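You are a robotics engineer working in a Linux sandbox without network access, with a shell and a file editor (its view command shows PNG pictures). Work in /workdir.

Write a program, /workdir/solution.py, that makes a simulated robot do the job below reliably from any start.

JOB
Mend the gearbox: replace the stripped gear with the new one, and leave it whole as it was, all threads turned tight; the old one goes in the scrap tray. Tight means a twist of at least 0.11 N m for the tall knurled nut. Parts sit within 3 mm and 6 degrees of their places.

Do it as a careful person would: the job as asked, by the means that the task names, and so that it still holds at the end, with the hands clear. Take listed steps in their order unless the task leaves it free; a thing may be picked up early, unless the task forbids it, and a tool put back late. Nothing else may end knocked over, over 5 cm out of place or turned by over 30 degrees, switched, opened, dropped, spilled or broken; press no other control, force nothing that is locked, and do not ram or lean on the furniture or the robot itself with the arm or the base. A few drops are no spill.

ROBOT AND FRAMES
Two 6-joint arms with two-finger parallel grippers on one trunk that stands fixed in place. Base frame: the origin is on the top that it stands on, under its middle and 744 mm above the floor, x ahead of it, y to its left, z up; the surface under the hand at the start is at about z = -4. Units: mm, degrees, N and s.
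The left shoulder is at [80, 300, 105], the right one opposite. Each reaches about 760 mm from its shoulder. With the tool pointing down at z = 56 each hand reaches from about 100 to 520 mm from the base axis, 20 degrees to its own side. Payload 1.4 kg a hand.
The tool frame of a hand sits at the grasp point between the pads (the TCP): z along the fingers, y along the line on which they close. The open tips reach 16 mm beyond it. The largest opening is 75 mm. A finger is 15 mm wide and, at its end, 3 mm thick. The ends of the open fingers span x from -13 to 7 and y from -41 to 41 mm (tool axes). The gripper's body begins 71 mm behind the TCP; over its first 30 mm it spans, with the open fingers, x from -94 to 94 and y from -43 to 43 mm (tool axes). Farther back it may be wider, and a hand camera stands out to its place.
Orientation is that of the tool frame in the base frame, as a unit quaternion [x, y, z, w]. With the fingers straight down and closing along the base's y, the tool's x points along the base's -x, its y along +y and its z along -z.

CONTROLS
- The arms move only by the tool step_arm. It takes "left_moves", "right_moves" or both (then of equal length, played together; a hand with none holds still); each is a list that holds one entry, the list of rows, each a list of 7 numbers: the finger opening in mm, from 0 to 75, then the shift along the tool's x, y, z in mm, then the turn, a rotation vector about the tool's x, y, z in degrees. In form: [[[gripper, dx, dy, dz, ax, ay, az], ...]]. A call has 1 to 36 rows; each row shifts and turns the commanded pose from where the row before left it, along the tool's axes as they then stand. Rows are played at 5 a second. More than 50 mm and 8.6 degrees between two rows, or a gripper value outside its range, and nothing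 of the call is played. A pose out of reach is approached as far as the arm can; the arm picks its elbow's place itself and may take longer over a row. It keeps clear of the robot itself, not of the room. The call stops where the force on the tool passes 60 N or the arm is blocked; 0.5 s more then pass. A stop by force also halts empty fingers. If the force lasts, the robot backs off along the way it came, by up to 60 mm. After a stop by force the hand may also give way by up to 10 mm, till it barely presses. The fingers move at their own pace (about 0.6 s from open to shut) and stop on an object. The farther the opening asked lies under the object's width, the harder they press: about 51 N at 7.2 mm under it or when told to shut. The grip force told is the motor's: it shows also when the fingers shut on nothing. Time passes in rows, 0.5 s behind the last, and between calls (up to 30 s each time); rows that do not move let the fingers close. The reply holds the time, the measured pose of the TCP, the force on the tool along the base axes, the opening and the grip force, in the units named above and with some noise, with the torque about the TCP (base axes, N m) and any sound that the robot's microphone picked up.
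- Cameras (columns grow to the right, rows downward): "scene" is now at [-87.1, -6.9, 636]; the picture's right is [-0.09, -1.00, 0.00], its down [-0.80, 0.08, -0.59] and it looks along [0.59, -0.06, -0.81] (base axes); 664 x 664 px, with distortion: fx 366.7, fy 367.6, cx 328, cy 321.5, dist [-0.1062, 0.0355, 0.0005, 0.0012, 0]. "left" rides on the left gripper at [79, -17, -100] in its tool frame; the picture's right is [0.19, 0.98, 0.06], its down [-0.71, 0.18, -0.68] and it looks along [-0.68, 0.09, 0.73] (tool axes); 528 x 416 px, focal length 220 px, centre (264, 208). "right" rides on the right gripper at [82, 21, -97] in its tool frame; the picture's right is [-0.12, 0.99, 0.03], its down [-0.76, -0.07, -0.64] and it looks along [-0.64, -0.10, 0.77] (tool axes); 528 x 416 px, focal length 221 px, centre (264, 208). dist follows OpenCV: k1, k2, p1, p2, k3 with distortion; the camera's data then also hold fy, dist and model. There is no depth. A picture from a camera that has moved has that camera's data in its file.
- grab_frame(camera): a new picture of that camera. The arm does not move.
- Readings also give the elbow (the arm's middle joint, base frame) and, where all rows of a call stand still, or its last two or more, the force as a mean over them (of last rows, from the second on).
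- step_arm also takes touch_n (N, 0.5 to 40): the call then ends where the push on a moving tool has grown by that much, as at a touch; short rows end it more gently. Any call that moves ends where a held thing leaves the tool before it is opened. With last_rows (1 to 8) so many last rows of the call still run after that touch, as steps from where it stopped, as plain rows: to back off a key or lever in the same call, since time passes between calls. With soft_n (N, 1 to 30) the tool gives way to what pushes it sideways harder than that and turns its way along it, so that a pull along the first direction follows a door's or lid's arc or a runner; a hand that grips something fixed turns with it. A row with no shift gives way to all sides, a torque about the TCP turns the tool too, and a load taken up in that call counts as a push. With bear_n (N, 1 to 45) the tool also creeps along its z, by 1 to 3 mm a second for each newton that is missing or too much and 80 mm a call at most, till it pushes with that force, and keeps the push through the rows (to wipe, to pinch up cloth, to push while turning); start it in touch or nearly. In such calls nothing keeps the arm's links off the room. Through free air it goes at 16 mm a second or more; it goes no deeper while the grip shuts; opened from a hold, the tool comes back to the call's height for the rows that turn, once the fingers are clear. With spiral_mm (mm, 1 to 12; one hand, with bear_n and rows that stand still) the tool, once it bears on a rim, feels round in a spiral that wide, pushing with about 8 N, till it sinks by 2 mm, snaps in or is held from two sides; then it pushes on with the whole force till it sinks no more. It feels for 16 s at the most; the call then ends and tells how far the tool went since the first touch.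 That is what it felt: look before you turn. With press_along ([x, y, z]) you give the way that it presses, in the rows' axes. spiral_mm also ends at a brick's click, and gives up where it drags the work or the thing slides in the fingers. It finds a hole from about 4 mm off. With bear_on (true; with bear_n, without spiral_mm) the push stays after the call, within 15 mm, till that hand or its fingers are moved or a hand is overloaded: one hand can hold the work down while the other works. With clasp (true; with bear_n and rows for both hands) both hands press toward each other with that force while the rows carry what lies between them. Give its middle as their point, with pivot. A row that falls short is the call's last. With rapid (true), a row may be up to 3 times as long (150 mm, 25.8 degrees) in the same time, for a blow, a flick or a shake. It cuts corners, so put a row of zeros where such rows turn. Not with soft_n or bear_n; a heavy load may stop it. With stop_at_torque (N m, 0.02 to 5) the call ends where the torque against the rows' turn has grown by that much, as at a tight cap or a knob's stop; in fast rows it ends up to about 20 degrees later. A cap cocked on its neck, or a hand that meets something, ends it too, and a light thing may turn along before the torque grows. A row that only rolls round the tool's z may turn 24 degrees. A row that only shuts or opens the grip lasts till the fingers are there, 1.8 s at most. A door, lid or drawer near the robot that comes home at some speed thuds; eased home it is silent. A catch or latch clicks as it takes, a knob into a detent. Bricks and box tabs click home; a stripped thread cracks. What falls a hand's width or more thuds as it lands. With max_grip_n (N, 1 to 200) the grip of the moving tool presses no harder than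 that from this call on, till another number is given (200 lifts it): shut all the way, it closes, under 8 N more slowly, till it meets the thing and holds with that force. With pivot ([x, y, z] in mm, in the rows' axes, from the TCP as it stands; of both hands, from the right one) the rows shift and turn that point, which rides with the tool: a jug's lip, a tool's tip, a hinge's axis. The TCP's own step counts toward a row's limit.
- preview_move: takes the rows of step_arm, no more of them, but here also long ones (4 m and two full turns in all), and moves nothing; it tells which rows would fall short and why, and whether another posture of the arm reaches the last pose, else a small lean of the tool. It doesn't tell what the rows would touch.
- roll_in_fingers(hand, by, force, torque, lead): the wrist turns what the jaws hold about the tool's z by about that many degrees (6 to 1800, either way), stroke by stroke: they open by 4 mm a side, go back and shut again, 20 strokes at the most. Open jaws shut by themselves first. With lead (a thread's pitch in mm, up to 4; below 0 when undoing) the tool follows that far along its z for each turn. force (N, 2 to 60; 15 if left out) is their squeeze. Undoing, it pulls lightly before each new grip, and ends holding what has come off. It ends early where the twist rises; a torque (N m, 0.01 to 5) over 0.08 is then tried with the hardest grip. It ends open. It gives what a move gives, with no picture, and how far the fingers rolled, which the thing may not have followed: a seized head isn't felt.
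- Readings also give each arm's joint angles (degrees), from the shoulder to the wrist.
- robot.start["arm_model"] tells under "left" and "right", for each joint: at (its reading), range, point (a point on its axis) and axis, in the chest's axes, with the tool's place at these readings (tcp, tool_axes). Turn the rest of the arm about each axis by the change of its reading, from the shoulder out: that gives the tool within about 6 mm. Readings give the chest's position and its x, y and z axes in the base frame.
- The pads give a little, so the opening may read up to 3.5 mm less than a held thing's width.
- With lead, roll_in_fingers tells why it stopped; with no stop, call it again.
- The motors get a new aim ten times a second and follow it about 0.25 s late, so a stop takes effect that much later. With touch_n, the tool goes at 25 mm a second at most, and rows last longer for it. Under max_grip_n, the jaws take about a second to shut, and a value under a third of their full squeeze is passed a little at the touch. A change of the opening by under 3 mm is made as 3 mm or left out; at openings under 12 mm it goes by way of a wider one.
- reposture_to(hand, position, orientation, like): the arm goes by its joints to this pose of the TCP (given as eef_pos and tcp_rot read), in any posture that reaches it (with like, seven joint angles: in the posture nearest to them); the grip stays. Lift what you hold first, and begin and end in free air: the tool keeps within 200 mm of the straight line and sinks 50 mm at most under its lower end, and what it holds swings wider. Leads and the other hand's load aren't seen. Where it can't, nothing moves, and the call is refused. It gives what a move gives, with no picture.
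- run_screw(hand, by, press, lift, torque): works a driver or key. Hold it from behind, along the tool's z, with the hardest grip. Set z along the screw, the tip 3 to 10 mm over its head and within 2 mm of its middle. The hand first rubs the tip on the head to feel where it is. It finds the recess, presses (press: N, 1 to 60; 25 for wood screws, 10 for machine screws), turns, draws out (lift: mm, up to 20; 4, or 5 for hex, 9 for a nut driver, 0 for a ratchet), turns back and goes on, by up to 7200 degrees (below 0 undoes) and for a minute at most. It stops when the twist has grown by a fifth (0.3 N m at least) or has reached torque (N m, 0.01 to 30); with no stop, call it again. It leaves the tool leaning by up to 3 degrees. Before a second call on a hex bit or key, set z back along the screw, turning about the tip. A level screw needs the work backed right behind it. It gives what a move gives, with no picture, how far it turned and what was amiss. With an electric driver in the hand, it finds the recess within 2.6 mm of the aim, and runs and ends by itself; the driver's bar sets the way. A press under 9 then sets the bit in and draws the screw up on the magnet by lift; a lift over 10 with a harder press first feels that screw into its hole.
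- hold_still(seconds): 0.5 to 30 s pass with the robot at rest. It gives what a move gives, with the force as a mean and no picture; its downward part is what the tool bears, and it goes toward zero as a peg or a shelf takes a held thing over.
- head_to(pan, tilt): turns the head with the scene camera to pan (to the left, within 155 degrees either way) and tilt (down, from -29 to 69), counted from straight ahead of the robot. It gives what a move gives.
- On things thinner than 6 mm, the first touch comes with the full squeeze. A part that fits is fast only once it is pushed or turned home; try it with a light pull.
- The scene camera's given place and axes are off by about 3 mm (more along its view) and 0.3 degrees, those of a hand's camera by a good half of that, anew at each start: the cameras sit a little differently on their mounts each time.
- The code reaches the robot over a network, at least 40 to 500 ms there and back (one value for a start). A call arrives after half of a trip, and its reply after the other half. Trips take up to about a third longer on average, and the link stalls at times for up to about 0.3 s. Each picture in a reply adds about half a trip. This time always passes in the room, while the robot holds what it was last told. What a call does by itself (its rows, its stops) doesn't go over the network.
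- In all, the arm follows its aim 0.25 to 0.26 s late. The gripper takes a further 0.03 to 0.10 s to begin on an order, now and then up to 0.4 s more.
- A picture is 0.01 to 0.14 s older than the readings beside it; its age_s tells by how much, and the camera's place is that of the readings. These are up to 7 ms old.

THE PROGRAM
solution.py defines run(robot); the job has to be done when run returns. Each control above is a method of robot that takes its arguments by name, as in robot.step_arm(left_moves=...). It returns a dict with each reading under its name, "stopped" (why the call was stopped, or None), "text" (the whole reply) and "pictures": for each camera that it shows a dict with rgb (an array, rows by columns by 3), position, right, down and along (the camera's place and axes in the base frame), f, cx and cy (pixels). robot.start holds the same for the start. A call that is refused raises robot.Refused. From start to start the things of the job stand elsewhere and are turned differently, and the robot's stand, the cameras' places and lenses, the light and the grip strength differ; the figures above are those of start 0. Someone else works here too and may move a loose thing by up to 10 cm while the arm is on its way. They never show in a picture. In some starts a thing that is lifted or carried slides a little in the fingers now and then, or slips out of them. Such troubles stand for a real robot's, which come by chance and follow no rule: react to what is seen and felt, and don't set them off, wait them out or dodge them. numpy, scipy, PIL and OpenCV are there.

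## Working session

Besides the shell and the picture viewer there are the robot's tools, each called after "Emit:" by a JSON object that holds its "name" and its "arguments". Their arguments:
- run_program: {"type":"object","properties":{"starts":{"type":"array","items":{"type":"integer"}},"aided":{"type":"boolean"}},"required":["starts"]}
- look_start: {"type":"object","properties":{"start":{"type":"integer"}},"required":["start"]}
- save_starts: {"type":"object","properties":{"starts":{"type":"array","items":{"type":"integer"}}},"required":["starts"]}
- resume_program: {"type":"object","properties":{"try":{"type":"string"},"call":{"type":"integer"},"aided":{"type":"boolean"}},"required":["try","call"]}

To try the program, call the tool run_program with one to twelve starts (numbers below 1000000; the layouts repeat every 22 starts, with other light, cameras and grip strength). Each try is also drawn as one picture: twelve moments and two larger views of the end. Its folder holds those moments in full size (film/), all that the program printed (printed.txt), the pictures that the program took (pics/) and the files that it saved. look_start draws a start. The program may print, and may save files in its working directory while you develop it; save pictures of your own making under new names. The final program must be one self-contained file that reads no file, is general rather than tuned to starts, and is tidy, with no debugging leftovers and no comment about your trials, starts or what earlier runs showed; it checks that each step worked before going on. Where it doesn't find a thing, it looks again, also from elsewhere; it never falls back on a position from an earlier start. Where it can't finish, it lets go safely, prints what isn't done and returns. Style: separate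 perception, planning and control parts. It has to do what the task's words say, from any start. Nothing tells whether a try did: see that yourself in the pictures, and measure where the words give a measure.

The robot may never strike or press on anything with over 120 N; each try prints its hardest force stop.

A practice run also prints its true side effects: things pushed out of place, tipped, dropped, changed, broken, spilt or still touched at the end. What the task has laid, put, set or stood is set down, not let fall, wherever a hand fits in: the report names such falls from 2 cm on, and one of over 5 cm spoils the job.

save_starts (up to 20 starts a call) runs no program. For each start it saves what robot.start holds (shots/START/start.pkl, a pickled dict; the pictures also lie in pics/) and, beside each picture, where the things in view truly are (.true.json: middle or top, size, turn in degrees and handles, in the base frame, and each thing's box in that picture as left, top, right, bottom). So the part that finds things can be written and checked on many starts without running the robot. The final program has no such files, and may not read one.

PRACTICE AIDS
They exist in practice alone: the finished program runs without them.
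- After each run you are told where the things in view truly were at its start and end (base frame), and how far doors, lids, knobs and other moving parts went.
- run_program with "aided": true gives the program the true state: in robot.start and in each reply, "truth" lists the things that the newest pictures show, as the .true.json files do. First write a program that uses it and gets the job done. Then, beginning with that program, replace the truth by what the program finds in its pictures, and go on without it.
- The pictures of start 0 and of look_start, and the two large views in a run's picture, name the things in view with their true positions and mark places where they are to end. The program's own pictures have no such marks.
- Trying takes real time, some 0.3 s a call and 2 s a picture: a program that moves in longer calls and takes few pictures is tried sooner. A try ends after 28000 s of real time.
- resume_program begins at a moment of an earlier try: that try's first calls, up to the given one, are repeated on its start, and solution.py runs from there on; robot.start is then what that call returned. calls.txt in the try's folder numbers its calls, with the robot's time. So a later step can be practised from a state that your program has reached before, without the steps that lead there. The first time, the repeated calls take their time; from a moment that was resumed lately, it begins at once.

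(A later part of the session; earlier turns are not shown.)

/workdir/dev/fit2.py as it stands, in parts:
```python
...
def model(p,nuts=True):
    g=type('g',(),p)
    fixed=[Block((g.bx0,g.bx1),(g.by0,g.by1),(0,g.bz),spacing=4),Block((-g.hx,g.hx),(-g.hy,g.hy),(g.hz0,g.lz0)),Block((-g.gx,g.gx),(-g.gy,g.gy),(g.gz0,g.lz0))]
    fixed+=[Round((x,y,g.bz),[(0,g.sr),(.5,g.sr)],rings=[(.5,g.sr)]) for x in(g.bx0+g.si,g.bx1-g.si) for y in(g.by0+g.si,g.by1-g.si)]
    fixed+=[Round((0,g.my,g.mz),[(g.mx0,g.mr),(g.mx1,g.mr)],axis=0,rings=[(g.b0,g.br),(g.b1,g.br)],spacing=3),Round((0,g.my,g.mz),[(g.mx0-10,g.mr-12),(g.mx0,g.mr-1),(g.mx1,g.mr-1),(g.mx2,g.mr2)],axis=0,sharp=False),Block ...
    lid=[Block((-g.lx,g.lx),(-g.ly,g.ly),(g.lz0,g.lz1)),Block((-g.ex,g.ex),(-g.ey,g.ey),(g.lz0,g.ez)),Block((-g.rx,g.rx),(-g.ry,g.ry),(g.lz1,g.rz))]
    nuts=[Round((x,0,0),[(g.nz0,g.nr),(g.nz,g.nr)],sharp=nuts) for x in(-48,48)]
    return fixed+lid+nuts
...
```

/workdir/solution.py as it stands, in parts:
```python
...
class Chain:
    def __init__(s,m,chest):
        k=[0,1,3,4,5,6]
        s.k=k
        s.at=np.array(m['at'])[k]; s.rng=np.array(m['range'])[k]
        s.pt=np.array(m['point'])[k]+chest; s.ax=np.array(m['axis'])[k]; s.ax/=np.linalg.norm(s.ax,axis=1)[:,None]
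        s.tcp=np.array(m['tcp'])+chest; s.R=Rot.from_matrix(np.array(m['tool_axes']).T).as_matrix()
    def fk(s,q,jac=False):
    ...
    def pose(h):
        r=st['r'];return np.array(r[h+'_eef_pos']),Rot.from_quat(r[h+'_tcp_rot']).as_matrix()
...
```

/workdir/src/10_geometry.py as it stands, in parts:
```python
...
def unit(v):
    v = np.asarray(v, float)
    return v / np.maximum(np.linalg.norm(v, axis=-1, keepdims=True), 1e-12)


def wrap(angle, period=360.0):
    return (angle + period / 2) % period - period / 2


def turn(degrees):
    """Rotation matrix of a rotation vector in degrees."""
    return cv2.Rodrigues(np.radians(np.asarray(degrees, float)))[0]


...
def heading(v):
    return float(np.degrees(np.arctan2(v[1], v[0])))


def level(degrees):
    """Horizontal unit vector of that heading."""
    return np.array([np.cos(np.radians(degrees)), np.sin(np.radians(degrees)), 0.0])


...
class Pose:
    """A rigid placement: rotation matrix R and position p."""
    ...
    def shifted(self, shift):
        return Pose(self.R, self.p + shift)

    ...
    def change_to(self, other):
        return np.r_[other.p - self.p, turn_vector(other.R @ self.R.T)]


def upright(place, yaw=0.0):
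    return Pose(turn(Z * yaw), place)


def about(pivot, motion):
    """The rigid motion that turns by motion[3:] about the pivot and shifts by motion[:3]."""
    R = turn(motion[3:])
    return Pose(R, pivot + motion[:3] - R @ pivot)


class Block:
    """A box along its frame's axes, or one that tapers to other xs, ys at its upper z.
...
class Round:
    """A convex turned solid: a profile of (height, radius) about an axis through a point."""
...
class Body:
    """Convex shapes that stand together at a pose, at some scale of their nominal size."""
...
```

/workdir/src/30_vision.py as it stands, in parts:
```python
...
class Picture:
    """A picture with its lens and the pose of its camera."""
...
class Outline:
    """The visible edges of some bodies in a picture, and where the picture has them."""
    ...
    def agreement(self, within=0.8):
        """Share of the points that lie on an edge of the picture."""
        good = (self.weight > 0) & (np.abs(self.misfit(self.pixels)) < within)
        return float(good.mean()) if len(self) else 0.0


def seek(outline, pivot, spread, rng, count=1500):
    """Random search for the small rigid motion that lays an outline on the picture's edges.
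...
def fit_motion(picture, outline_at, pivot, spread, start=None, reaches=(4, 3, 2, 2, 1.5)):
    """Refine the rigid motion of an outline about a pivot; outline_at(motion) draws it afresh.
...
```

View /workdir/dev/a.png

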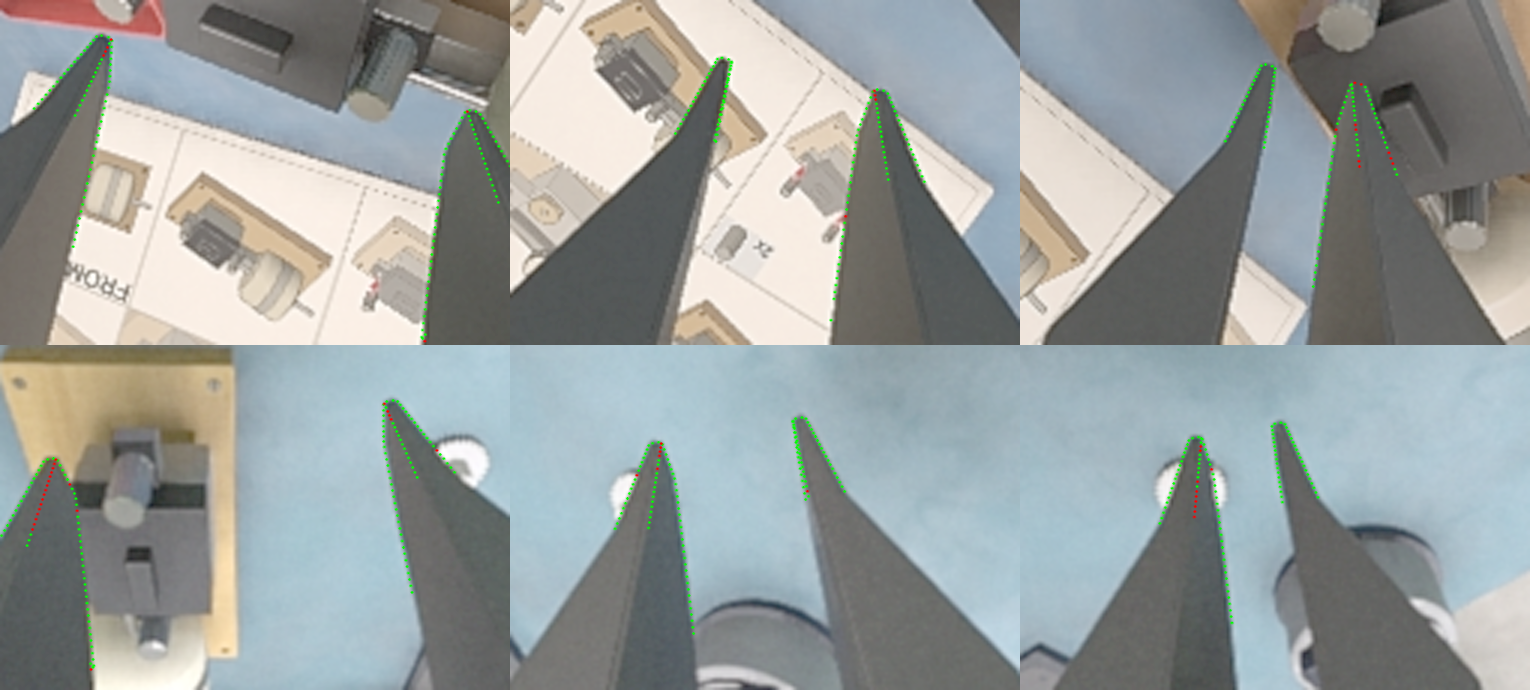

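```bash
cd /workdir; cat > src/20_models.py <<'E'
# =====================================================================================
# Shapes of the things, in mm at their nominal size
# =====================================================================================
# Gearbox frame: origin on the table midway between the studs, x away from the motor, z up.
# A part's frame has its origin in the middle of its underside.

BOARD_X, BOARD_Y, BOARD_TOP = (-180.3, 65.0), (-40.1, 69.8), 17.5
RIM = 68.6
STUD_X = 48.0
MOTOR_AXIS = (0, 20.5, 58.9)
EAR, LID_ROOF, LID_TOP, RIB_WIDTH = 3.2, 16.9, 28.1, 10.0
NUT_RADIUS, NUT_HEIGHT = 7.9, 27.2

FRAME = [
    Block(BOARD_X, BOARD_Y, (0, BOARD_TOP), spacing=4),
    Block((-36.9, 36.9), (-29.9, 29.9), (40.6, RIM)),
    Block((-57, 57), (-8.8, 8.8), (56.1, RIM)),
    Block((-90, -37), (5, 32), (42, 60), sharp=False),
    Round(MOTOR_AXIS, [(-170, 42.2), (-110, 42.2)], 0, [(-153.7, 42.4), (-133.8, 42.4)], 3),
    Round(MOTOR_AXIS, [(-180, 30), (-170, 41.2), (-110, 41.2), (-90, 25)], 0, sharp=False),
    *(Round((x, y, BOARD_TOP), [(0, 3.1), (0.5, 3.1)], rings=[(0.5, 3.1)])
      for x in (-171.1, 55.8) for y in (-30.8, 60.6))]
LID = [
    Block((-37, 37), (-29.9, 29.9), (0, LID_ROOF)),
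    Block((-59.1, 59.1), (-8.9, 8.9), (0, EAR)),
    Block((-15.6, 15.6), (-5, 5), (LID_ROOF, LID_TOP))]
NUT = [Round((0, 0, 0), [(0, NUT_RADIUS), (NUT_HEIGHT, NUT_RADIUS)], spacing=1.2)]

TIP = 15.0  # the fingertips, along the tool's z


def gripper(opening):
    """The fingers and the body behind them, in the tool's frame."""
    shapes = [Block((-94, 35), (-65, 65), (-130, -66), sharp=False)]
    for side in (-1, 1):
        def ys(inner, outer):
            return side * (opening / 2 + inner), side * (opening / 2 + outer)
        shapes += [
            Block((-33.3, 5.8), ys(0.8, 8.45), (-18, 14), ((-6.2, 5.45), ys(0.05, 2.85)),
                  spacing=1.5),
            Block((-60, 14), ys(0, 30), (-66, -17), ((-33, 8), ys(0.3, 9)), sharp=False)]
    return shapes
E
cat > src/50_arm.py <<'E'
# =====================================================================================
# Kinematics, and where the hands truly are
# =====================================================================================


class Chain:
    """The arm as its motors know it."""

    USED = [0, 1, 3, 4, 5, 6]

    def __init__(self, model, chest):
        self.rest = np.array(model["at"])[self.USED]
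        self.low, self.high = np.array(model["range"])[self.USED].T
        self.points = chest(np.array(model["point"])[self.USED])
        self.axes = unit(np.array(model["axis"])[self.USED]) @ chest.R.T
        axes = Rotation.from_matrix(np.array(model["tool_axes"]).T).as_matrix()
        self.tool = chest @ Pose(axes, model["tcp"])

    def forward(self, joints):
        """The tool's pose, and a point and the direction of each joint's axis."""
        moved, points, axes = Pose(), [], []
        for point, axis, angle in zip(self.points, self.axes, joints - self.rest):
            points.append(moved(point))
            axes.append(moved.R @ axis)
            R = turn(axis * angle)
            moved = moved @ Pose(R, point - R @ point)
        return moved @ self.tool, np.array(points), np.array(axes)

    def slopes(self, joints):
        """The tool's pose, and its change for a degree of each joint."""
        tool, points, axes = self.forward(joints)
        return tool, np.vstack([np.radians(np.cross(axes, tool.p - points)).T, axes.T])

    def inverse(self, goal, joints=None):
        """Joint angles for a pose, whatever their ranges; None if there are none."""
        if joints is None:
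            joints = self.rest.copy()
            swivel = heading(goal.p - self.points[0]) - heading(self.tool.p - self.points[0])
            joints[0] += wrap(swivel) * self.axes[0, 2]
            tool, _, axes = self.forward(joints)
            joints[5] += heading(tool.R.T @ goal.R @ X) * (axes[5] @ tool.R @ Z)
        balance = np.array([1, 1, 1, 3.5, 3.5, 3.5])
        for _ in range(25):
            tool, slopes = self.slopes(joints)
            error, slopes = tool.change_to(goal) * balance, slopes * balance[:, None]
            if np.abs(error).max() < 0.02:
                return np.r_[joints[:5], wrap(joints[5])]
            step = np.linalg.solve(slopes.T @ slopes + 0.003 * np.eye(6), slopes.T @ error)
            joints = joints + step * min(1, 25 / np.abs(step).max())
        return None

    def room(self, joints):
        """Degrees left to the nearest end of a range, or to a nearly straight elbow."""
        if joints is None:
            return -90.0
        return float(min((joints - self.low).min(), (self.high - joints).min(), joints[2] - 22))


class HandEstimate:
    """A Kalman filter for what lies between a hand's readings and its true pose."""

    OFFSET, BASE, MOUNT, SAG, PLAY, SIZE = (
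        slice(0, 6), slice(6, 9), slice(9, 15), slice(15, 21), slice(21, 27), 27)
    PLAY_DEGREES = np.array([0.12, 0.06, 0.05, 0.07, 0.09, 0.08])

    def __init__(self, chain, mount):
        self.chain, self.given_mount = chain, mount
        self.state = np.zeros(28)
        self.state[self.SAG] = [0, 0.08, 0.03, 0.25, 0.07, 0]
        self.covariance = np.diag(np.r_[[2.5] * 6, [9] * 3, [1.7] * 3, [0.17] * 3,
                                        0, 0.06, 0.05, 0.1, 0.08, 0, self.PLAY_DEGREES, 0] ** 2)

    def joint_errors(self, joints, state):
        tool, points, axes = self.chain.forward(joints)
        levers = np.einsum("ij,ij->i", np.cross(tool(-120 * Z) - points, -Z), axes) / 100
        return state[self.OFFSET] + state[self.PLAY] + state[self.SAG] * levers

    def true_tool(self, joints, state=None):
        state = self.state if state is None else state
        tool = self.chain.forward(joints + self.joint_errors(joints, state))[0]
        return tool.shifted(state[self.BASE])

    def mount(self, state=None):
        """The camera's pose in the tool's frame."""
        state = self.state if state is None else state
        return about(np.zeros(3), state[self.MOUNT]) @ self.given_mount

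    def joints_for(self, tool, near=None):
        """The joint readings at which the tool truly has this pose."""
        joints = self.chain.inverse(tool.shifted(-self.state[self.BASE]), near)
        if joints is None:
            return None
        return joints - self.joint_errors(joints - self.state[self.OFFSET], self.state)

    def moved(self, travel):
        """A joint that has turned may rest anywhere in its play."""
        keep = np.ones(28)
        keep[self.PLAY] = np.exp(-np.abs(travel) / 0.3 - 0.05)
        self.state *= keep
        self.covariance *= np.outer(keep, keep)
        self.covariance[self.PLAY, self.PLAY] += np.diag(
            self.PLAY_DEGREES ** 2 * (1 - keep[self.PLAY] ** 2))

    def linearise(self, function, state):
        value = function(state)
        return value, np.array([(function(state + way) - value) * 100
                                for way in np.eye(28) * 0.01]).T

    def doubt(self, function):
        slopes = self.linearise(function, self.state)[1]
        return slopes @ self.covariance @ slopes.T

    def observe(self, error_of, noise):
        """Take in a measurement: error_of(state) is zero for the true state, up to the noise."""
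        state = self.state
        for _ in range(3):
            error, slopes = self.linearise(error_of, state)
            gain = np.linalg.solve(slopes @ self.covariance @ slopes.T + noise,
                                   slopes @ self.covariance).T
            before, state = state, self.state - gain @ (error + slopes @ (self.state - state))
            if np.abs(state - before).max() < 0.5:
                break
        rest = np.eye(28) - gain @ slopes
        self.state = state
        self.covariance = rest @ self.covariance @ rest.T + gain @ noise @ gain.T
E
cat > dev/exp_base.py <<'E'
import pickle,time
np.set_printoptions(precision=2,suppress=True,linewidth=200)
class Arm:
    def __init__(self,rig,side):
        self.rig,self.side=rig,side
        s=rig.robot.start0
        self.chain=Chain(s['arm_model'][side],Pose(np.array(s['chest axes']).T,s['chest position']))
        self.joints=None
        self.take(s)
        self.estimate=HandEstimate(self.chain,self.read.inv@Picture(s['pictures'][side]).pose)
        self.opening=75.
    def take(self,r):
        g=lambda k:r[f'{self.side}_{k}']
        self.read=Pose(Rotation.from_quat(g('tcp_rot')).as_matrix(),g('eef_pos'))
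        q=self.chain.inverse(self.read,np.array(g('joint angles'))[Chain.USED])
        if self.joints is not None: self.estimate.moved(q-self.joints)
        self.joints=q;self.width=g('width');self.force=np.array(g('ft_force'));self.torque=np.array(g('wrist_torque'));self.squeeze=g('finger_force')
    @property
    def tool(self): return self.estimate.true_tool(self.joints)
    def rows(self,rows,**k):
        return self.rig.call('step_arm',**{self.side+'_moves':[[[float(self.opening),*map(float,r)] for r in rows]]},**k)
    def move(self,goal,step=25,rest=0,**k):
        g=self.chain.forward(self.estimate.joints_for(goal,self.joints))[0]
        d=self.read.change_to(g);n=int(max(np.linalg.norm(d[:3])/step,np.linalg.norm(d[3:])/8))+1
        rows=[];R=self.read.R;rv=R.T@d[3:]/n
        for i in range(n): rows.append(np.r_[R.T@d[:3]/n,rv]);R=R@turn(rv)
        return self.rows(rows+[np.zeros(6)]*rest,**k)
    def grip(self,w,**k):
        self.opening=w;return self.rows([np.zeros(6)]*2,**k)
    def picture(self):
        r=self.rig.call('grab_frame',camera=self.side);pic=Picture(r['pictures'][self.side]);pic.pose=self.tool@self.estimate.mount();return pic
    def fingers(self,pic):
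        e=self.estimate;M=e.mount();old=pic.pose;pic.pose=M;b=Body(gripper(self.width));f=lambda m:Outline(pic,[b.at(m)])
        sp=np.diag([2,2,2,.05,.05,.05])
        m,o,c=fit_motion(pic,f,np.zeros(3),sp*2,seek(f(Pose()),np.zeros(3),sp,self.rig.rng,600))
        seen=M.inv@about(np.zeros(3),m)
        e.observe(lambda s:Pose().change_to(e.mount(s)@seen),c+np.diag([.2,.2,.2,9,9,9])**2)
        print('fingers',m,o.agreement(),e.state[e.MOUNT]);pic.pose=self.tool@e.mount()
    def look(self,shapes,fingers=False,screens=()):
        pic=self.picture();rig=self.rig;e=self.estimate
        if fingers:self.fingers(pic)
        T=self.tool;s0=rig.s*(1+e.state[e.SIZE]/100);M=e.mount();b=Body(shapes,rig.G,s0)
        def seen(st):
            C=e.true_tool(self.joints,st)@e.mount(st)
            return Pose(C.R,rig.G.p+(C.p-rig.G.p)*s0/(rig.s*(1+st[e.SIZE]/100)))@M.inv
        sp=np.linalg.cholesky(e.doubt(lambda st:T.change_to(seen(st)))+np.diag([1,1,1,.3,.3,.3])**2)
        sc=[Body(gripper(self.width),T),*screens]
        f=lambda m:Outline(pic,[b.at(m@b.pose)],sc)
        m,o,c=fit_motion(pic,f,T.p,sp*4,seek(f(Pose()),T.p,sp,rig.rng))
        Tm=about(T.p,m).inv@T
        if o.agreement()>.5: e.observe(lambda st:Tm.change_to(seen(st)),c*2+np.diag([.12]*3+[.06]*3)**2)
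        print('  look',rig.n,len(o),round(o.agreement(),2),m,'size',round(e.state[e.SIZE],2))
        pic.pose=self.tool@e.mount()
        rig.views.append(dict(rgb=pic.rgb,f=pic.focal[0],cam=(pic.pose.R,pic.pose.p),tool=(self.tool.R,self.tool.p),w=self.width,G=(rig.G.R,rig.G.p),s=self.scale,n=rig.n,truth=rig.truth,tag=rig.tag))
        return pic
    @property
    def scale(self): return self.rig.s*(1+self.estimate.state[27]/100)
    def settle(self,goal,tol=.5,n=6):
        for i in range(n):
            d=self.tool.change_to(goal)
            if np.linalg.norm(d[:2])<tol and abs(d[2])<2*tol and np.abs(d[3:]).max()<.7:break
            self.move(goal)
        print('  settled',i,self.tool.change_to(goal))
    def say(self,t,r=None):
        T=self.rig.G.inv@self.tool
        print(t,'#%d'%self.rig.n,'tip',T(Z*TIP),'ax',T.R[:2,2]*57.3,'w',self.width,'sq',self.squeeze,'F',self.force,'M',self.torque,'j6',round(self.joints[5]),r and r['stopped'])
        if r:
            for l in r['text'].splitlines():
                if not l.startswith(('left_','right_','clock','chest','head','left joints','right joints')):print('     >',l)
class Rig:
    def __init__(self,robot):
        self.robot=robot;robot.start0=robot.start;self.rng=np.random.default_rng(0);self.n=0;self.views=[];self.tag=''
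        self.truth=t=robot.start['truth']
        g=lambda n:[x for x in t if x['name']==n]
        l=g('gearbox lid')[0];n=g('tall knurled nut')
        c=np.mean([x['centre'] for x in [l]+n],0);c[2]=g('scrap tray')[0]['foot_top_z'][0]
        self.G,self.s=upright(c,l['yaw']),l['size'][0]/118
        self.left,self.right=Arm(self,'left'),Arm(self,'right')
        self.left.estimate.covariance[27,27]=1
    def call(self,name,**k):
        r=getattr(self.robot,name)(**k);self.n+=1
        if 'left_eef_pos' in r: self.left.take(r);self.right.take(r)
        if r.get('truth'):self.truth=r['truth']
        return r
    def tell(self):
        for x in self.truth:
            if x['name'] not in('scrap','scrap tray','gearbox leaflet'):print('      T',x['name'],self.G.inv(x['centre']).round(1),x['yaw'],x['tilt'])
def down(az):
    x=level(az);return np.c_[x,np.cross(-Z,x),-Z]
E
cat > dev/exp1.py <<'E'
def run(robot):
  rig=Rig(robot)
  try:
    a=rig.left;G=rig.G;yaw=heading(G.R@X)
    a.fingers(Picture(robot.start['pictures']['left']))
    a.rows([[0,0,-20,0,0,0]]*2)
    home=heading(a.chain.points[0]-G.p)
    for az,off in((60,[-20,-30,150]),(-70,[20,-10,145]),(0,[48,0,140])):
        a.move(Pose(down(home+az),G(off)),rest=2);a.look(FRAME+LID,True)
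    for k,sx in enumerate((48,-48)):
        s=a.scale;top=G(np.array([sx,0,RIM+EAR+NUT_HEIGHT])*s)
        a.opening=28
        a.move(Pose(down(home),top+Z*35))
        a.settle(Pose(down(home),top+Z*(TIP+4)));a.look(FRAME+LID,True);rig.tell()
        a.settle(Pose(down(home),top+Z*(TIP-10)));a.look(FRAME+LID);a.say('around')
        if k==0:
          for i in range(8):
            r=rig.call('roll_in_fingers',hand='left',by=-360,force=20,lead=-1.5);a.say('rolled',r);a.look(FRAME+LID);rig.tell()
            if a.width<17:break
        else:
          for i in range(2):
            r=rig.call('roll_in_fingers',hand='left',by=-1800,force=20,lead=-1.5);a.say('rolled',r);a.look(FRAME+LID);rig.tell()
            if a.width<17:break
        r=a.move(a.tool.shifted(Z*20),step=5);a.say('lifted',r);a.look(FRAME+LID);rig.tell()
        spot=G([sx*.8-30,-90,0])
        a.move(Pose(down(home),spot+Z*135));a.move(Pose(down(home),spot+Z*45),rest=2);a.look(FRAME+LID);a.say('over')
        r=a.move(a.tool.shifted(-Z*25),step=2,touch_n=4);a.say('touch',r);a.look(FRAME+LID);rig.tell()
        a.grip(30);a.move(Pose(down(home),spot+Z*70),rest=2);a.look(FRAME+LID);rig.tell();a.move(Pose(down(home),spot+Z*135))
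  finally: pickle.dump(rig.views,open('views.pkl','wb'))
E
cat src/[0-8]*.py dev/exp_base.py dev/exp1.py > solution.py
```

```text
(no output)
```

Emit:
{"name": "run_program", "arguments": {"starts": [0], "aided": true}}

```text
start 0: the program ran to its end; ended at 554 s after 67 calls; force stops 0; side effects: none; picture: runs/005_start0/film.png
truly, at the start (base frame, mm): new gear middle [262.0, -15.0, 7.0], turned 78.0 degrees; gearbox lid middle [326.0, 124.0, 75.0], turned -96.0 degrees; tall knurled nut middle [332.0, 169.0, 78.0], turned -96.0 degrees; tall knurled nut middle [321.0, 79.0, 78.0], turned -96.0 degrees; scrap top [388.0, -29.0, 0.0], turned 103.0 degrees; scrap tray middle [388.0, -29.0, 9.0], turned 103.0 degrees; gearbox leaflet middle [614.0, 94.0, 124.0], turned -86.0 degrees
truly, at the end (base frame, mm): new gear middle [262.0, -15.0, 7.0], turned 78.0 degrees; gearbox lid middle [327.0, 123.0, 75.0], turned -96.0 degrees; tall knurled nut middle [332.0, 169.0, 78.0], turned 7.0 degrees; tall knurled nut middle [321.0, 79.0, 78.0], turned 7.0 degrees; scrap top [388.0, -29.0, 0.0], turned 103.0 degrees; scrap tray middle [388.0, -29.0, 9.0], turned 103.0 degrees; gearbox leaflet middle [614.0, 94.0, 124.0], turned -86.0 degrees
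 -0.33 -0.06] size -0.48
around #52 tip [-45.2    0.32  84.52] ax [0.09 0.11] w 28.0 sq 0.1 F [ 2.8 -1.3  1. ] M [-0.03  0.    0.  ] j6 -6 None
rolled #53 tip [-44.23   0.21  83.13] ax [-1.47 -0.15] w 75.0 sq 0.0 F [ 0.3  0.1 -0.1] M [0.   0.01 0.01] j6 93 None
     > fingers rolled: -113.0
     > strokes: 4
  look 54 269 0.52 [ 0.95  1.2  -0.35  0.01 -0.04 -0.04] size -0.43
      T new gear [145.  -49.5  11. ] 78.0 0
      T gearbox lid [ 0.  -0.3 79. ] -97.0 0
      T tall knurled nut [-45.3   0.9  82. ] 3.0 0
      T tall knurled nut [45.3 -0.6 82. ] 7.0 0
rolled #55 tip [-42.59  -2.78  84.39] ax [-1.22  0.63] w 74.8 sq 0.1 F [0.2 0.  1.2] M [ 0.01 -0.04  0.01] j6 118 None
     > fingers rolled: -6.0
     > strokes: 2
  look 56 287 0.55 [ 0.13  0.36  0.    0.23 -0.17 -0.07] size -0.43
      T new gear [145.  -49.5  11. ] 78.0 0
      T gearbox lid [ 0.9  0.8 79. ] -96.0 0
      T tall knurled nut [-45.3   0.9  82. ] 7.0 0
      T tall knurled nut [45.3 -0.6 82. ] 7.0 0
lifted #57 tip [-42.52  -4.49 101.68] ax [-1.39 -0.08] w 27.4 sq 0.1 F [-0.1 -0.7  0.4] M [0.02 0.   0.02] j6 118 None
  look 58 329 0.58 [ 0.04 -0.09 -0.16  0.2  -0.06 -0.11] size -0.43
      T new gear [145.  -49.5  11. ] 78.0 0
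      T gearbox lid [ 0.9  0.8 79. ] -96.0 0
      T tall knurled nut [-45.3   0.9  82. ] 7.0 0
      T tall knurled nut [45.3 -0.6 82. ] 7.0 0
  look 61 126 0.8 [ 1.17 -1.09 -0.06  0.62  0.6   0.11] size -0.48
over #61 tip [-67.25 -90.65  31.04] ax [-0.03  0.38] w 27.4 sq 0.1 F [ 0.6 -0.1  1.3] M [0.02 0.01 0.01] j6 -4 None
touch #62 tip [-67.89 -90.7   27.99] ax [-0.04  0.4 ] w 27.4 sq 0.0 F [ 1.2 -0.8  0.4] M [-0.01 -0.07 -0.01] j6 -4 stopped in row 4 (left hand): the force on the tool changed by as much as was asked; the commanded pose now lies on the row's line, as far along as the tool got
     > stopped in row 4 (left hand): the force on the tool changed by as much as was asked; the commanded pose now lies on the row's line, as far along as the tool got
  look 63 122 0.8 [ 0.89  0.03 -0.    0.42  0.37  0.16] size -0.49
      T new gear [145.  -49.5  11. ] 78.0 0
      T gearbox lid [ 0.9  0.8 79. ] -96.0 0
      T tall knurled nut [-45.3   0.9  82. ] 7.0 0
      T tall knurled nut [45.3 -0.6 82. ] 7.0 0
  look 66 154 0.81 [ 0.8  -0.28 -0.57  0.36  0.36  0.24] size -0.49
      T new gear [145.  -49.5  11. ] 78.0 0
      T gearbox lid [ 0.9  0.8 79. ] -96.0 0
      T tall knurled nut [-45.3   0.9  82. ] 7.0 0
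      T tall knurled nut [45.3 -0.6 82. ] 7.0 0
```

```bash
cd /workdir; grep -v "T new gear\|T gearbox lid" runs/005_start0/printed.txt | cut -c1-330 | head -120
```

```text
fingers [-0.2  -1.6   1.77 -0.01  0.01  0.03] 0.8639455782312925 [ 0.19  1.57 -1.7  -0.   -0.   -0.  ]
fingers [ 0.01 -0.02 -0.02 -0.02  0.01  0.02] 0.8843537414965986 [ 0.19  1.58 -1.69  0.   -0.   -0.  ]
  look 3 580 0.67 [ 1.75  4.01 -0.53 -1.85  5.41  3.96] size 0.1
fingers [-0.04 -0.02 -0.09 -0.01  0.01  0.01] 0.9387755102040817 [ 0.21  1.59 -1.66 -0.   -0.03  0.01]
  look 5 305 0.5 [-4.53 -3.24 -1.29  1.43 -0.4   0.07] size 0.1
fingers [ 0.03  0.    0.02 -0.01  0.    0.01] 0.8639455782312925 [ 0.2   1.59 -1.67 -0.   -0.03  0.01]
  look 7 423 0.61 [-1.49  0.23  2.32  0.33  0.22  0.32] size -0.23
  settled 2 [ 0.11 -0.36  0.56  0.16  0.22 -0.24]
fingers [-0.34  0.17  1.23 -0.02  0.01  0.02] 0.8837209302325582 [ 0.2   1.58 -1.73 -0.08 -0.05  0.  ]
  look 11 414 0.54 [ 0.28 -0.44  0.23 -0.2   0.01 -0.07] size -0.35
      T tall knurled nut [-45.3   0.9  82. ] -96.0 0
      T tall knurled nut [45.3 -0.6 82. ] -96.0 0
  settled 4 [-0.04 -0.04 -0.4   0.   -0.09  0.11]
  look 16 399 0.52 [-0.47  0.27  0.24 -0.08  0.19 -0.09] size -0.47
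around #16 tip [45.49  0.61 83.84] ax [0.02 0.02] w 28.4 sq 0.0 F [-2.   0.2 -0.8] M [-0.03 -0.05  0.01] j6 7 None
rolled #17 tip [48.39 -3.24 80.89] ax [-0.91  0.57] w 75.0 sq 0.1 F [0.5 0.6 0.1] M [ 0.04 -0.03 -0.05] j6 114 None
     > fingers rolled: -89.0
     > strokes: 4
  look 18 283 0.64 [-0.39 -0.42 -0.15  0.28  0.25 -0.05] size -0.47
      T tall knurled nut [-45.3   0.9  82. ] -97.0 0
      T tall knurled nut [45.3 -0.6 82. ] -8.0 0
rolled #19 tip [45.82 -1.13 83.88] ax [-0.59  0.55] w 75.0 sq 0.1 F [ 0.1 -0.3 -0.4] M [ 0.02 -0.02  0.03] j6 118 None
     > fingers rolled: -3.0
     > strokes: 3
  look 20 294 0.59 [ 0.83  0.52 -0.16  0.3   0.34  0.13] size -0.47
      T tall knurled nut [-45.3   0.9  82. ] -97.0 0
      T tall knurled nut [45.3 -0.6 82. ] -7.0 0
rolled #21 tip [47.22 -2.16 85.3 ] ax [-0.28  0.4 ] w 74.5 sq 0.1 F [ 0.9  0.6 -1.1] M [-0.01 -0.02  0.01] j6 91 None
     > fingers rolled: -2.0
     > strokes: 2
  look 22 330 0.6 [-0.55  0.28 -0.33 -0.3  -0.24 -0.07] size -0.45
      T tall knurled nut [-45.3   0.9  82. ] -97.0 0
      T tall knurled nut [45.3 -0.6 82. ] -7.0 0
rolled #23 tip [45.5   0.06 93.88] ax [-0.14  0.94] w 75.0 sq 0.1 F [ 0.1 -0.1 -0.5] M [-0.03 -0.03 -0.05] j6 118 None
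     > fingers rolled: -6.0
     > strokes: 3
  look 24 326 0.57 [0.78 0.06 0.16 0.26 0.46 0.08] size -0.42
      T tall knurled nut [-45.3   0.9  82. ] -97.0 0
      T tall knurled nut [45.3 -0.6 82. ] 6.0 0
rolled #25 tip [42.51 -0.61 95.74] ax [0.27 0.13] w 0.0 sq 20.2 F [ 0.  -0.3 -0.9] M [-0.02  0.01  0.03] j6 118 the grip shut on nothing
     > fingers rolled: 0.0
     > strokes: 0
     > stopped: the grip shut on nothing
  look 26 278 0.8 [ 1.01  0.61 -0.36  0.02  0.56  0.06] size -0.36
      T tall knurled nut [-45.3   0.9  82. ] -97.0 0
      T tall knurled nut [45.3 -0.6 82. ] 7.0 0
lifted #27 tip [ 42.94  -1.47 114.28] ax [0.09 0.04] w 28.0 sq 0.0 F [-0.3  1.  -0.9] M [-0.01 -0.01 -0.01] j6 118 None
  look 28 333 0.66 [-0.03  0.4  -0.58 -0.13  0.01 -0.04] size -0.39
      T tall knurled nut [-45.3   0.9  82. ] -97.0 0
      T tall knurled nut [45.3 -0.6 82. ] 7.0 0
  look 31 138 0.83 [ 1.61 -1.17  0.42  0.53  1.    0.15] size -0.65
over #31 tip [  6.1  -91.11  31.42] ax [ 0.11 -0.08] w 28.0 sq 0.0 F [0.5 0.6 0.4] M [0.04 0.02 0.05] j6 9 None
touch #32 tip [  5.91 -91.6   29.91] ax [-0.04 -0.29] w 28.0 sq 0.1 F [-0.1 -0.4  0.5] M [0.03 0.03 0.04] j6 9 stopped in row 4 (left hand): the force on the tool changed by as much as was asked; the commanded pose now lies on the row's line, as far along as the tool got
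     > stopped in row 4 (left hand): the force on the tool changed by as much as was asked; the commanded pose now lies on the row's line, as far along as the tool got
  look 33 136 0.8 [ 0.7  -0.23  0.65  0.4   1.07  0.22] size -0.66
      T tall knurled nut [-45.3   0.9  82. ] -97.0 0
      T tall knurled nut [45.3 -0.6 82. ] 7.0 0
  look 36 213 0.85 [-0.72 -0.11  0.97  0.06  0.45 -0.18] size -0.64
      T tall knurled nut [-45.3   0.9  82. ] -97.0 0
      T tall knurled nut [45.3 -0.6 82. ] 7.0 0
  settled 5 [ 0.02 -0.07  0.94 -0.02 -0.1   0.04]
fingers [-0.86  0.32  1.87 -0.01  0.    0.01] 0.7698412698412699 [ 0.23  1.57 -1.79 -0.01  0.13 -0.04]
  look 45 558 0.63 [-0.15 -0.01  0.23  0.04 -0.37 -0.11] size -0.55
      T tall knurled nut [-45.3   0.9  82. ] -97.0 0
      T tall knurled nut [45.3 -0.6 82. ] 7.0 0
  settled 5 [-0.82 -0.22 -1.41  0.09  0.27  0.11]
  look 52 547 0.64 [ 0.33  0.36  0.47  0.04 -0.33 -0.06] size -0.48
around #52 tip [-45.2    0.32  84.52] ax [0.09 0.11] w 28.0 sq 0.1 F [ 2.8 -1.3  1. ] M [-0.03  0.    0.  ] j6 -6 None
rolled #53 tip [-44.23   0.21  83.13] ax [-1.47 -0.15] w 75.0 sq 0.0 F [ 0.3  0.1 -0.1] M [0.   0.01 0.01] j6 93 None
     > fingers rolled: -113.0
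     > strokes: 4
  look 54 269 0.52 [ 0.95  1.2  -0.35  0.01 -0.04 -0.04] size -0.43
      T tall knurled nut [-45.3   0.9  82. ] 3.0 0
      T tall knurled nut [45.3 -0.6 82. ] 7.0 0
rolled #55 tip [-42.59  -2.78  84.39] ax [-1.22  0.63] w 74.8 sq 0.1 F [0.2 0.  1.2] M [ 0.01 -0.04  0.01] j6 118 None
     > fingers rolled: -6.0
     > strokes: 2
  look 56 287 0.55 [ 0.13  0.36  0.    0.23 -0.17 -0.07] size -0.43
      T tall knurled nut [-45.3   0.9  82. ] 7.0 0
      T tall knurled nut [45.3 -0.6 82. ] 7.0 0
lifted #57 tip [-42.52  -4.49 101.68] ax [-1.39 -0.08] w 27.4 sq 0.1 F [-0.1 -0.7  0.4] M [0.02 0.   0.02] j6 118 None
  look 58 329 0.58 [ 0.04 -0.09 -0.16  0.2  -0.06 -0.11] size -0.43
      T tall knurled nut [-45.3   0.9  82. ] 7.0 0
      T tall knurled nut [45.3 -0.6 82. ] 7.0 0
  look 61 126 0.8 [ 1.17 -1.09 -0.06  0.62  0.6   0.11] size -0.48
over #61 tip [-67.25 -90.65  31.04] ax [-0.03  0.38] w 27.4 sq 0.1 F [ 0.6 -0.1  1.3] M [0.02 0.01 0.01] j6 -4 None
touch #62 tip [-67.89 -90.7   27.99] ax [-0.04  0.4 ] w 27.4 sq 0.0 F [ 1.2 -0.8  0.4] M [-0.01 -0.07 -0.01] j6 -4 stopped in row 4 (left hand): the force on the tool changed by as much as was asked; the commanded pose now lies on the row's line, as far along as the tool got
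     > stopped in row 4 (left hand): the force on the tool changed by as much as was asked; the commanded pose now lies on the row's line, as far along as the tool got
  look 63 122 0.8 [ 0.89  0.03 -0.    0.42  0.37  0.16] size -0.49
      T tall knurled nut [-45.3   0.9  82. ] 7.0 0
      T tall knurled nut [45.3 -0.6 82. ] 7.0 0
  look 66 154 0.81 [ 0.8  -0.28 -0.57  0.36  0.36  0.24] size -0.49
      T tall knurled nut [-45.3   0.9  82. ] 7.0 0
      T tall knurled nut [45.3 -0.6 82. ] 7.0 0
```

```bash
cd /workdir; python3 - <<'E'
s=open('dev/exp_base.py').read()
s=s.replace("import pickle,time","import pickle,time,builtins\n_f=open('log.txt','w')\ndef print(*a): builtins.print(*a,file=_f,flush=True)")
s=s.replace("b=Body(shapes,rig.G,s0)","bs=[Body(FRAME,rig.G,s0)]+([Body(LID,rig.G.shifted(Z*RIM*s0),s0)] if shapes else [])").replace("[b.at(m@b.pose)],sc","[b.at(m@b.pose) for b in bs],sc")
s=s.replace('''        for x in self.truth:
            if x['name'] not in('scrap','scrap tray','gearbox leaflet'):print('      T',x['name'],self.G.inv(x['centre']).round(1),x['yaw'],x['tilt'])''','''        c=[x for x in self.truth if name in x['name'] and 'centre' in x]
        if c:
            x=min(c,key=lambda x:np.linalg.norm(self.left.tool.p-x['centre']));print('      T',x['name'][-8:],self.G.inv(x['centre']).round(1),x['yaw'],x['tilt'])''').replace("def tell(self):","def tell(self,name='nut'):")
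s=s.replace("r and r['stopped'])","(r and r['stopped'] or '')[:60])").replace("'right joints')","'right joints','stopped in')")
open('dev/exp_base.py','w').write(s)
E
cat > dev/exp1.py <<'E'
def run(robot):
  rig=Rig(robot)
  try:
    a=rig.left;G=rig.G;yaw=heading(G.R@X)
    a.fingers(Picture(robot.start['pictures']['left']))
    a.rows([[0,0,-20,0,0,0]]*2)
    home=heading(a.chain.points[0]-G.p)
    for az,off in((60,[-20,-30,150]),(0,[20,-10,145]),(-70,[48,0,140])):
        a.move(Pose(down(home+az),G(off)),rest=2);a.look(1,True)
    for k,sx in enumerate((48,-48)):
        s=a.scale;top=G(np.array([sx,0,RIM+EAR+NUT_HEIGHT])*s)
        home=heading(a.chain.points[0]-top)
        a.opening=26
        a.move(Pose(down(home-95),top+Z*35))
        a.settle(Pose(down(home-95),top+Z*(TIP+4)));a.look(1);rig.tell()
        rise=0
        for i in range(14):
            a.settle(Pose(down(home-95),top+Z*(TIP-10+rise)),.8,3)
            a.grip(0,max_grip_n=35);a.say('shut')
            r=a.rows([[0,0,-.04,0,0,-15.8]]*12);a.say('rolled',r);rig.tell()
            z=a.tool.p[2]
            r=a.rows([[0,0,-2,0,0,0]]*3);a.say('pulled',r);rig.tell()
            if a.tool.p[2]-z>4:break
            a.rows([[0,0,3,0,0,0]]*2)
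            a.grip(26);a.rows([[0,0,0,0,0,19]]*10);rise+=.5
        r=a.move(a.tool.shifted(Z*20),step=5);a.say('lifted',r);a.look(1);rig.tell()
        spot=G([sx*.8-30,-90,0])
        a.move(Pose(down(home),spot+Z*135),rest=2);a.look(1);a.move(Pose(down(home),spot+Z*42),rest=2);a.look(1);a.say('over')
        for i in range(9):
            r=a.rows([[0,0,2,0,0,0]]);a.say('down',r)
        a.look(1);rig.tell();a.rows([[0,0,-3,0,0,0]])
        a.grip(30);a.move(Pose(down(home),spot+Z*70),rest=2);a.look(1);rig.tell();a.move(Pose(down(home),spot+Z*135))
    for az,off in((80,[-20,10,125]),(30,[30,20,125]),(-20,[60,0,125]),(-70,[20,0,125])):
        a.opening=60;a.move(Pose(down(home+az),G(off)),rest=2);a.look(1)
  finally: pickle.dump(rig.views,open('views.pkl','wb'))
E
cat src/[0-8]*.py dev/exp_base.py dev/exp1.py > solution.py
```

```text
(no output)
```

Emit:
{"name": "run_program", "arguments": {"starts": [0], "aided": true}}

```text
start 0: the program ran to its end; ended at 267 s after 191 calls; force stops 0; side effects: none; picture: runs/006_start0/film.png
truly, at the start (base frame, mm): new gear middle [262.0, -15.0, 7.0], turned 78.0 degrees; gearbox lid middle [326.0, 124.0, 75.0], turned -96.0 degrees; tall knurled nut middle [332.0, 169.0, 78.0], turned -96.0 degrees; tall knurled nut middle [321.0, 79.0, 78.0], turned -96.0 degrees; scrap top [388.0, -29.0, 0.0], turned 103.0 degrees; scrap tray middle [388.0, -29.0, 9.0], turned 103.0 degrees; gearbox leaflet middle [614.0, 94.0, 124.0], turned -86.0 degrees
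truly, at the end (base frame, mm): new gear middle [262.0, -15.0, 7.0], turned 78.0 degrees; gearbox lid middle [325.0, 123.0, 75.0], turned -96.0 degrees; tall knurled nut middle [332.0, 169.0, 79.0], turned 5.0 degrees; tall knurled nut middle [321.0, 79.0, 82.0], turned -31.0 degrees; scrap top [388.0, -29.0, 0.0], turned 103.0 degrees; scrap tray middle [388.0, -29.0, 9.0], turned 103.0 degrees; gearbox leaflet middle [614.0, 94.0, 124.0], turned -86.0 degrees
```

```bash
cd /workdir; grep -v "settled\|fingers" runs/006_start0/log.txt | sed 's/  */ /g' | cut -c1-150 | head -75
```

```text
 look 3 644 0.89 [ 2.18 3.24 -0.81 -1.81 5.48 3.85] size 0.1
 look 5 613 0.86 [-2.21 0.6 2.13 -0.12 0.29 -0.07] size 0.08
 look 7 179 0.86 [-0.42 0.08 -0.53 -0.25 0.17 0.1 ] size -0.15
 look 15 297 0.83 [-0.16 1.67 -0.08 -0.21 -0.74 0.47] size -0.1
 T rled nut [45.3 -0.6 82. ] -96.0 0
shut #18 tip [45.15 1.28 83.05] ax [0.22 0.18] w 13.7 sq 30.7 F [ 2.1 -1.7 0.2] M [0.19 0.14 0.02] j6 -87 
rolled #19 tip [45.05 1.04 83.03] ax [0.36 1.39] w 13.9 sq 31.5 F [-1.6 -1.2 2.5] M [ 0.09 0.01 -0.03] j6 88 
 T rled nut [45.3 -0.6 83. ] 96.0 0
pulled #20 tip [44.1 0.53 83.44] ax [0.29 1.07] w 13.9 sq 31.8 F [-1.2 -1. -2.3] M [ 0.06 0.13 -0.02] j6 88 
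 T rled nut [45.3 -0.6 83. ] 97.0 0
shut #26 tip [45.85 1.17 84.14] ax [0.13 0.13] w 13.9 sq 29.6 F [ 2. -0.5 0.4] M [-0.04 0.08 -0.01] j6 -87 
rolled #27 tip [44.23 2.03 84.07] ax [0.2 1.42] w 13.9 sq 31.2 F [ 3.7 -3.3 5. ] M [ 0.27 0.23 -0.01] j6 88 
 T rled nut [45.3 -0.6 83. ] -92.0 0
pulled #28 tip [43.36 1.04 84.18] ax [0.13 1.1 ] w 13.9 sq 31.3 F [ 0.5 -0.8 -1.9] M [ 0.15 0.22 -0.05] j6 88 
 T rled nut [45.3 -0.6 83. ] -92.0 0
shut #33 tip [46.7 0.43 84.9 ] ax [0.33 0.25] w 13.9 sq 30.8 F [ 1.5 -1.6 1.4] M [0.18 0.18 0.01] j6 -87 
rolled #34 tip [43.96 1.74 84.37] ax [0.1 1.77] w 14.1 sq 32.2 F [ 2.9 -2.2 2.8] M [ 0.21 0.2 -0.06] j6 88 
 T rled nut [45.3 -0.6 83. ] 85.0 0
pulled #35 tip [43.53 0.63 84.42] ax [-0.02 1.55] w 14.1 sq 32.1 F [-0.5 -2.3 -2.5] M [ 0.09 0.17 -0.05] j6 88 
 T rled nut [45.3 -0.6 83. ] 86.0 0
shut #41 tip [46.65 0.29 86.92] ax [0.3 0.35] w 13.9 sq 30.7 F [ 1. -0.3 1. ] M [0.06 0.1 0. ] j6 -87 
rolled #42 tip [44.47 1.3 87.03] ax [-0.04 1.81] w 14.0 sq 31.0 F [ 5.2 -4.2 4.3] M [ 0.22 0.27 -0.05] j6 88 
 T rled nut [45.3 -0.6 84. ] -96.0 0
pulled #43 tip [43.47 0.72 86.84] ax [-0.01 1.55] w 14.0 sq 30.7 F [-1.3 -1.1 -2.6] M [ 0.03 0.07 -0.01] j6 88 
 T rled nut [45.3 -0.6 84. ] -96.0 0
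shut #48 tip [47.2 -0.24 85.74] ax [0.28 0.35] w 13.9 sq 30.6 F [ 1.4 -1.4 1.3] M [0.17 0.07 0.02] j6 -87 
rolled #49 tip [43.23 1.7 85.34] ax [-0.38 1.86] w 14.0 sq 31.9 F [ 3.4 -2.2 3.9] M [ 0.12 0.04 -0.07] j6 87 
 T rled nut [45.3 -0.6 84. ] 82.0 0
pulled #50 tip [42.86 0.97 85.65] ax [-0.35 1.6 ] w 14.0 sq 31.2 F [-0.2 -1.1 -1.7] M [ 0.15 0.11 -0.1 ] j6 87 
 T rled nut [45.3 -0.6 84. ] 82.0 0
shut #54 tip [46.81 -0.04 85.97] ax [0.12 0.13] w 13.9 sq 30.6 F [2.2 0.4 0.2] M [ 0.03 0.09 -0.02] j6 -88 
rolled #55 tip [43.64 1.59 85.9 ] ax [-0.32 1.76] w 14.0 sq 31.2 F [ 5.2 -3. 4.7] M [ 0.3 0.23 -0.07] j6 87 
 T rled nut [45.3 -0.6 84. ] -96.0 0
pulled #56 tip [43.17 0.63 85.7 ] ax [-0.48 1.38] w 14.0 sq 31.6 F [ 0.4 -1.2 -3. ] M [ 0.08 0.12 -0.02] j6 87 
 T rled nut [45.3 -0.6 84. ] -96.0 0
shut #63 tip [46.13 0.48 87.1 ] ax [0.21 0.04] w 13.9 sq 30.6 F [0.5 0.6 0. ] M [-0.05 -0.03 -0.06] j6 -87 
rolled #64 tip [44.12 1.58 86.96] ax [0.08 1.62] w 13.9 sq 31.5 F [ 2.9 -2. 2.8] M [ 0.05 0.03 -0.03] j6 88 
 T rled nut [45.3 -0.6 85. ] 88.0 0
pulled #65 tip [42.87 1.05 87.16] ax [0.01 1.29] w 13.9 sq 31.3 F [ 1.5 -2.8 -1.7] M [ 0.08 0.11 -0.02] j6 88 
 T rled nut [45.3 -0.6 85. ] 88.0 0
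shut #71 tip [45.8 0.67 87.59] ax [-0.07 0.28] w 13.9 sq 31.1 F [-0.6 1. 0.8] M [0.01 0.02 0.03] j6 -87 
rolled #72 tip [44.3 1.13 87.45] ax [0.26 1.74] w 13.9 sq 31.1 F [ 4.1 -3.1 4.1] M [ 0.12 0.08 -0.08] j6 88 
 T rled nut [45.3 -0.6 85. ] -96.0 0
pulled #73 tip [44.12 0.48 87.53] ax [0.07 1.61] w 13.9 sq 31.0 F [-0.5 -1.7 -2.6] M [ 0.11 0.14 -0.03] j6 88 
 T rled nut [45.3 -0.6 85. ] -95.0 0
shut #78 tip [46.53 0.24 86.88] ax [0.23 0.19] w 13.9 sq 30.3 F [ 1.9 -3.1 0.7] M [0.04 0.07 0.06] j6 -87 
rolled #79 tip [42.88 2.16 86.59] ax [-0.08 1.79] w 13.9 sq 31.8 F [ 4.6 -4.5 4.3] M [ 0.33 0.32 -0.11] j6 88 
 T rled nut [45.3 -0.6 86. ] 89.0 0
pulled #80 tip [42.33 1.34 86.96] ax [-0.1 1.64] w 13.9 sq 31.6 F [-0.8 -1.2 -4.8] M [0.09 0.25 0. ] j6 88 
 T rled nut [45.3 -0.6 86. ] 89.0 0
shut #84 tip [46.3 0.28 88.23] ax [0.16 0.29] w 13.9 sq 30.8 F [ 2.2 0.3 -0.3] M [-0.03 0.08 0.03] j6 -88 
rolled #85 tip [44.47 1.21 87.69] ax [0.3 1.63] w 13.9 sq 30.8 F [ 5.8 -3.9 4. ] M [ 0.19 0.34 -0.07] j6 87 
 T rled nut [45.3 -0.6 86. ] -90.0 0
pulled #86 tip [43.55 0.59 88.01] ax [0.24 1.31] w 13.9 sq 30.6 F [-0.5 -1.6 -3. ] M [ 0.09 0.15 -0.06] j6 87 
 T rled nut [45.3 -0.6 86. ] -90.0 0
shut #93 tip [46.6 -0.13 89.27] ax [0.25 0.19] w 13.6 sq 31.9 F [ 0.1 0.9 -0.2] M [0.03 0.01 0.01] j6 -87 
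rolled #94 tip [42.59 1.29 89.29] ax [0.02 1.45] w 13.6 sq 31.4 F [-0.7 -1.2 0. ] M [-0.02 -0.07 -0.05] j6 88 
 T rled nut [45.3 -0.6 86. ] 95.0 2
pulled #95 tip [42.35 0.46 89.18] ax [-0.06 1.38] w 13.6 sq 31.1 F [ 1.6 -2. -0.7] M [-0.02 0. 0.01] j6 88 
 T rled nut [45.3 -0.6 86. ] 96.0 2
shut #102 tip [45.87 0.73 91.25] ax [0.14 0.14] w 13.7 sq 30.9 F [ 0.2 -1.3 0.5] M [ 0.02 -0.01 0.02] j6 -87 
rolled #103 tip [43.97 1.32 88.54] ax [-0.26 1.25] w 13.7 sq 31.5 F [ 1.5 -1.8 3. ] M [ 0.04 0.04 -0.12] j6 87 
 T rled nut [45.3 -0.6 86. ] 41.0 0
pulled #104 tip [43.69 0.55 88.87] ax [-0.4 0.87] w 13.6 sq 31.0 F [-0.8 -1.1 -1.9] M [ 0.04 0. -0.02] j6 88 
 T rled nut [45.3 -0.6 86. ] 41.0 0
shut #111 tip [46.18 0.28 90.24] ax [0.3 0.1] w 13.6 sq 31.6 F [-0.1 -0.4 -0.1] M [0. 0.06 0.03] j6 -87 
rolled #112 tip [43.6 1.04 88.38] ax [0.3 1.22] w 13.9 sq 28.7 F [-2. 0. -0.3] M [ 0.1 0.11 -0.15] j6 87 
 T rled nut [45.3 -0.6 86. ] 41.0 0
pulled #113 tip [43.62 0.46 88.64] ax [0.18 1. ] w 13.7 sq 28.2 F [ 0.8 -1.6 -2.8] M [ 0.08 0.03 -0.05] j6 88 
 T rled nut [45.3 -0.6 86. ] 41.0 0
shut #118 tip [45.94 0.56 90.26] ax [0.13 0.13] w 13.6 sq 32.0 F [ 1.5 0.3 -0.3] M [0. 0.06 0.01] j6 -87 
rolled #119 tip [44.35 1.46 88.8 ] ax [0.05 1.6 ] w 13.7 sq 32.3 F [ 4.2 -4.4 3.6] M [ 0.19 0.07 -0.13] j6 87 
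 T rled nut [45.3 -0.6 86. ] -19.0 0
pulled #120 tip [43.68 0.68 88.39] ax [-0.14 1.47] w 13.7 sq 32.0 F [ 0. -1.8 -2.5] M [ 0.1 0.1 -0.1] j6 87 
 T rled nut [45.3 -0.6 86. ] -19.0 0
```

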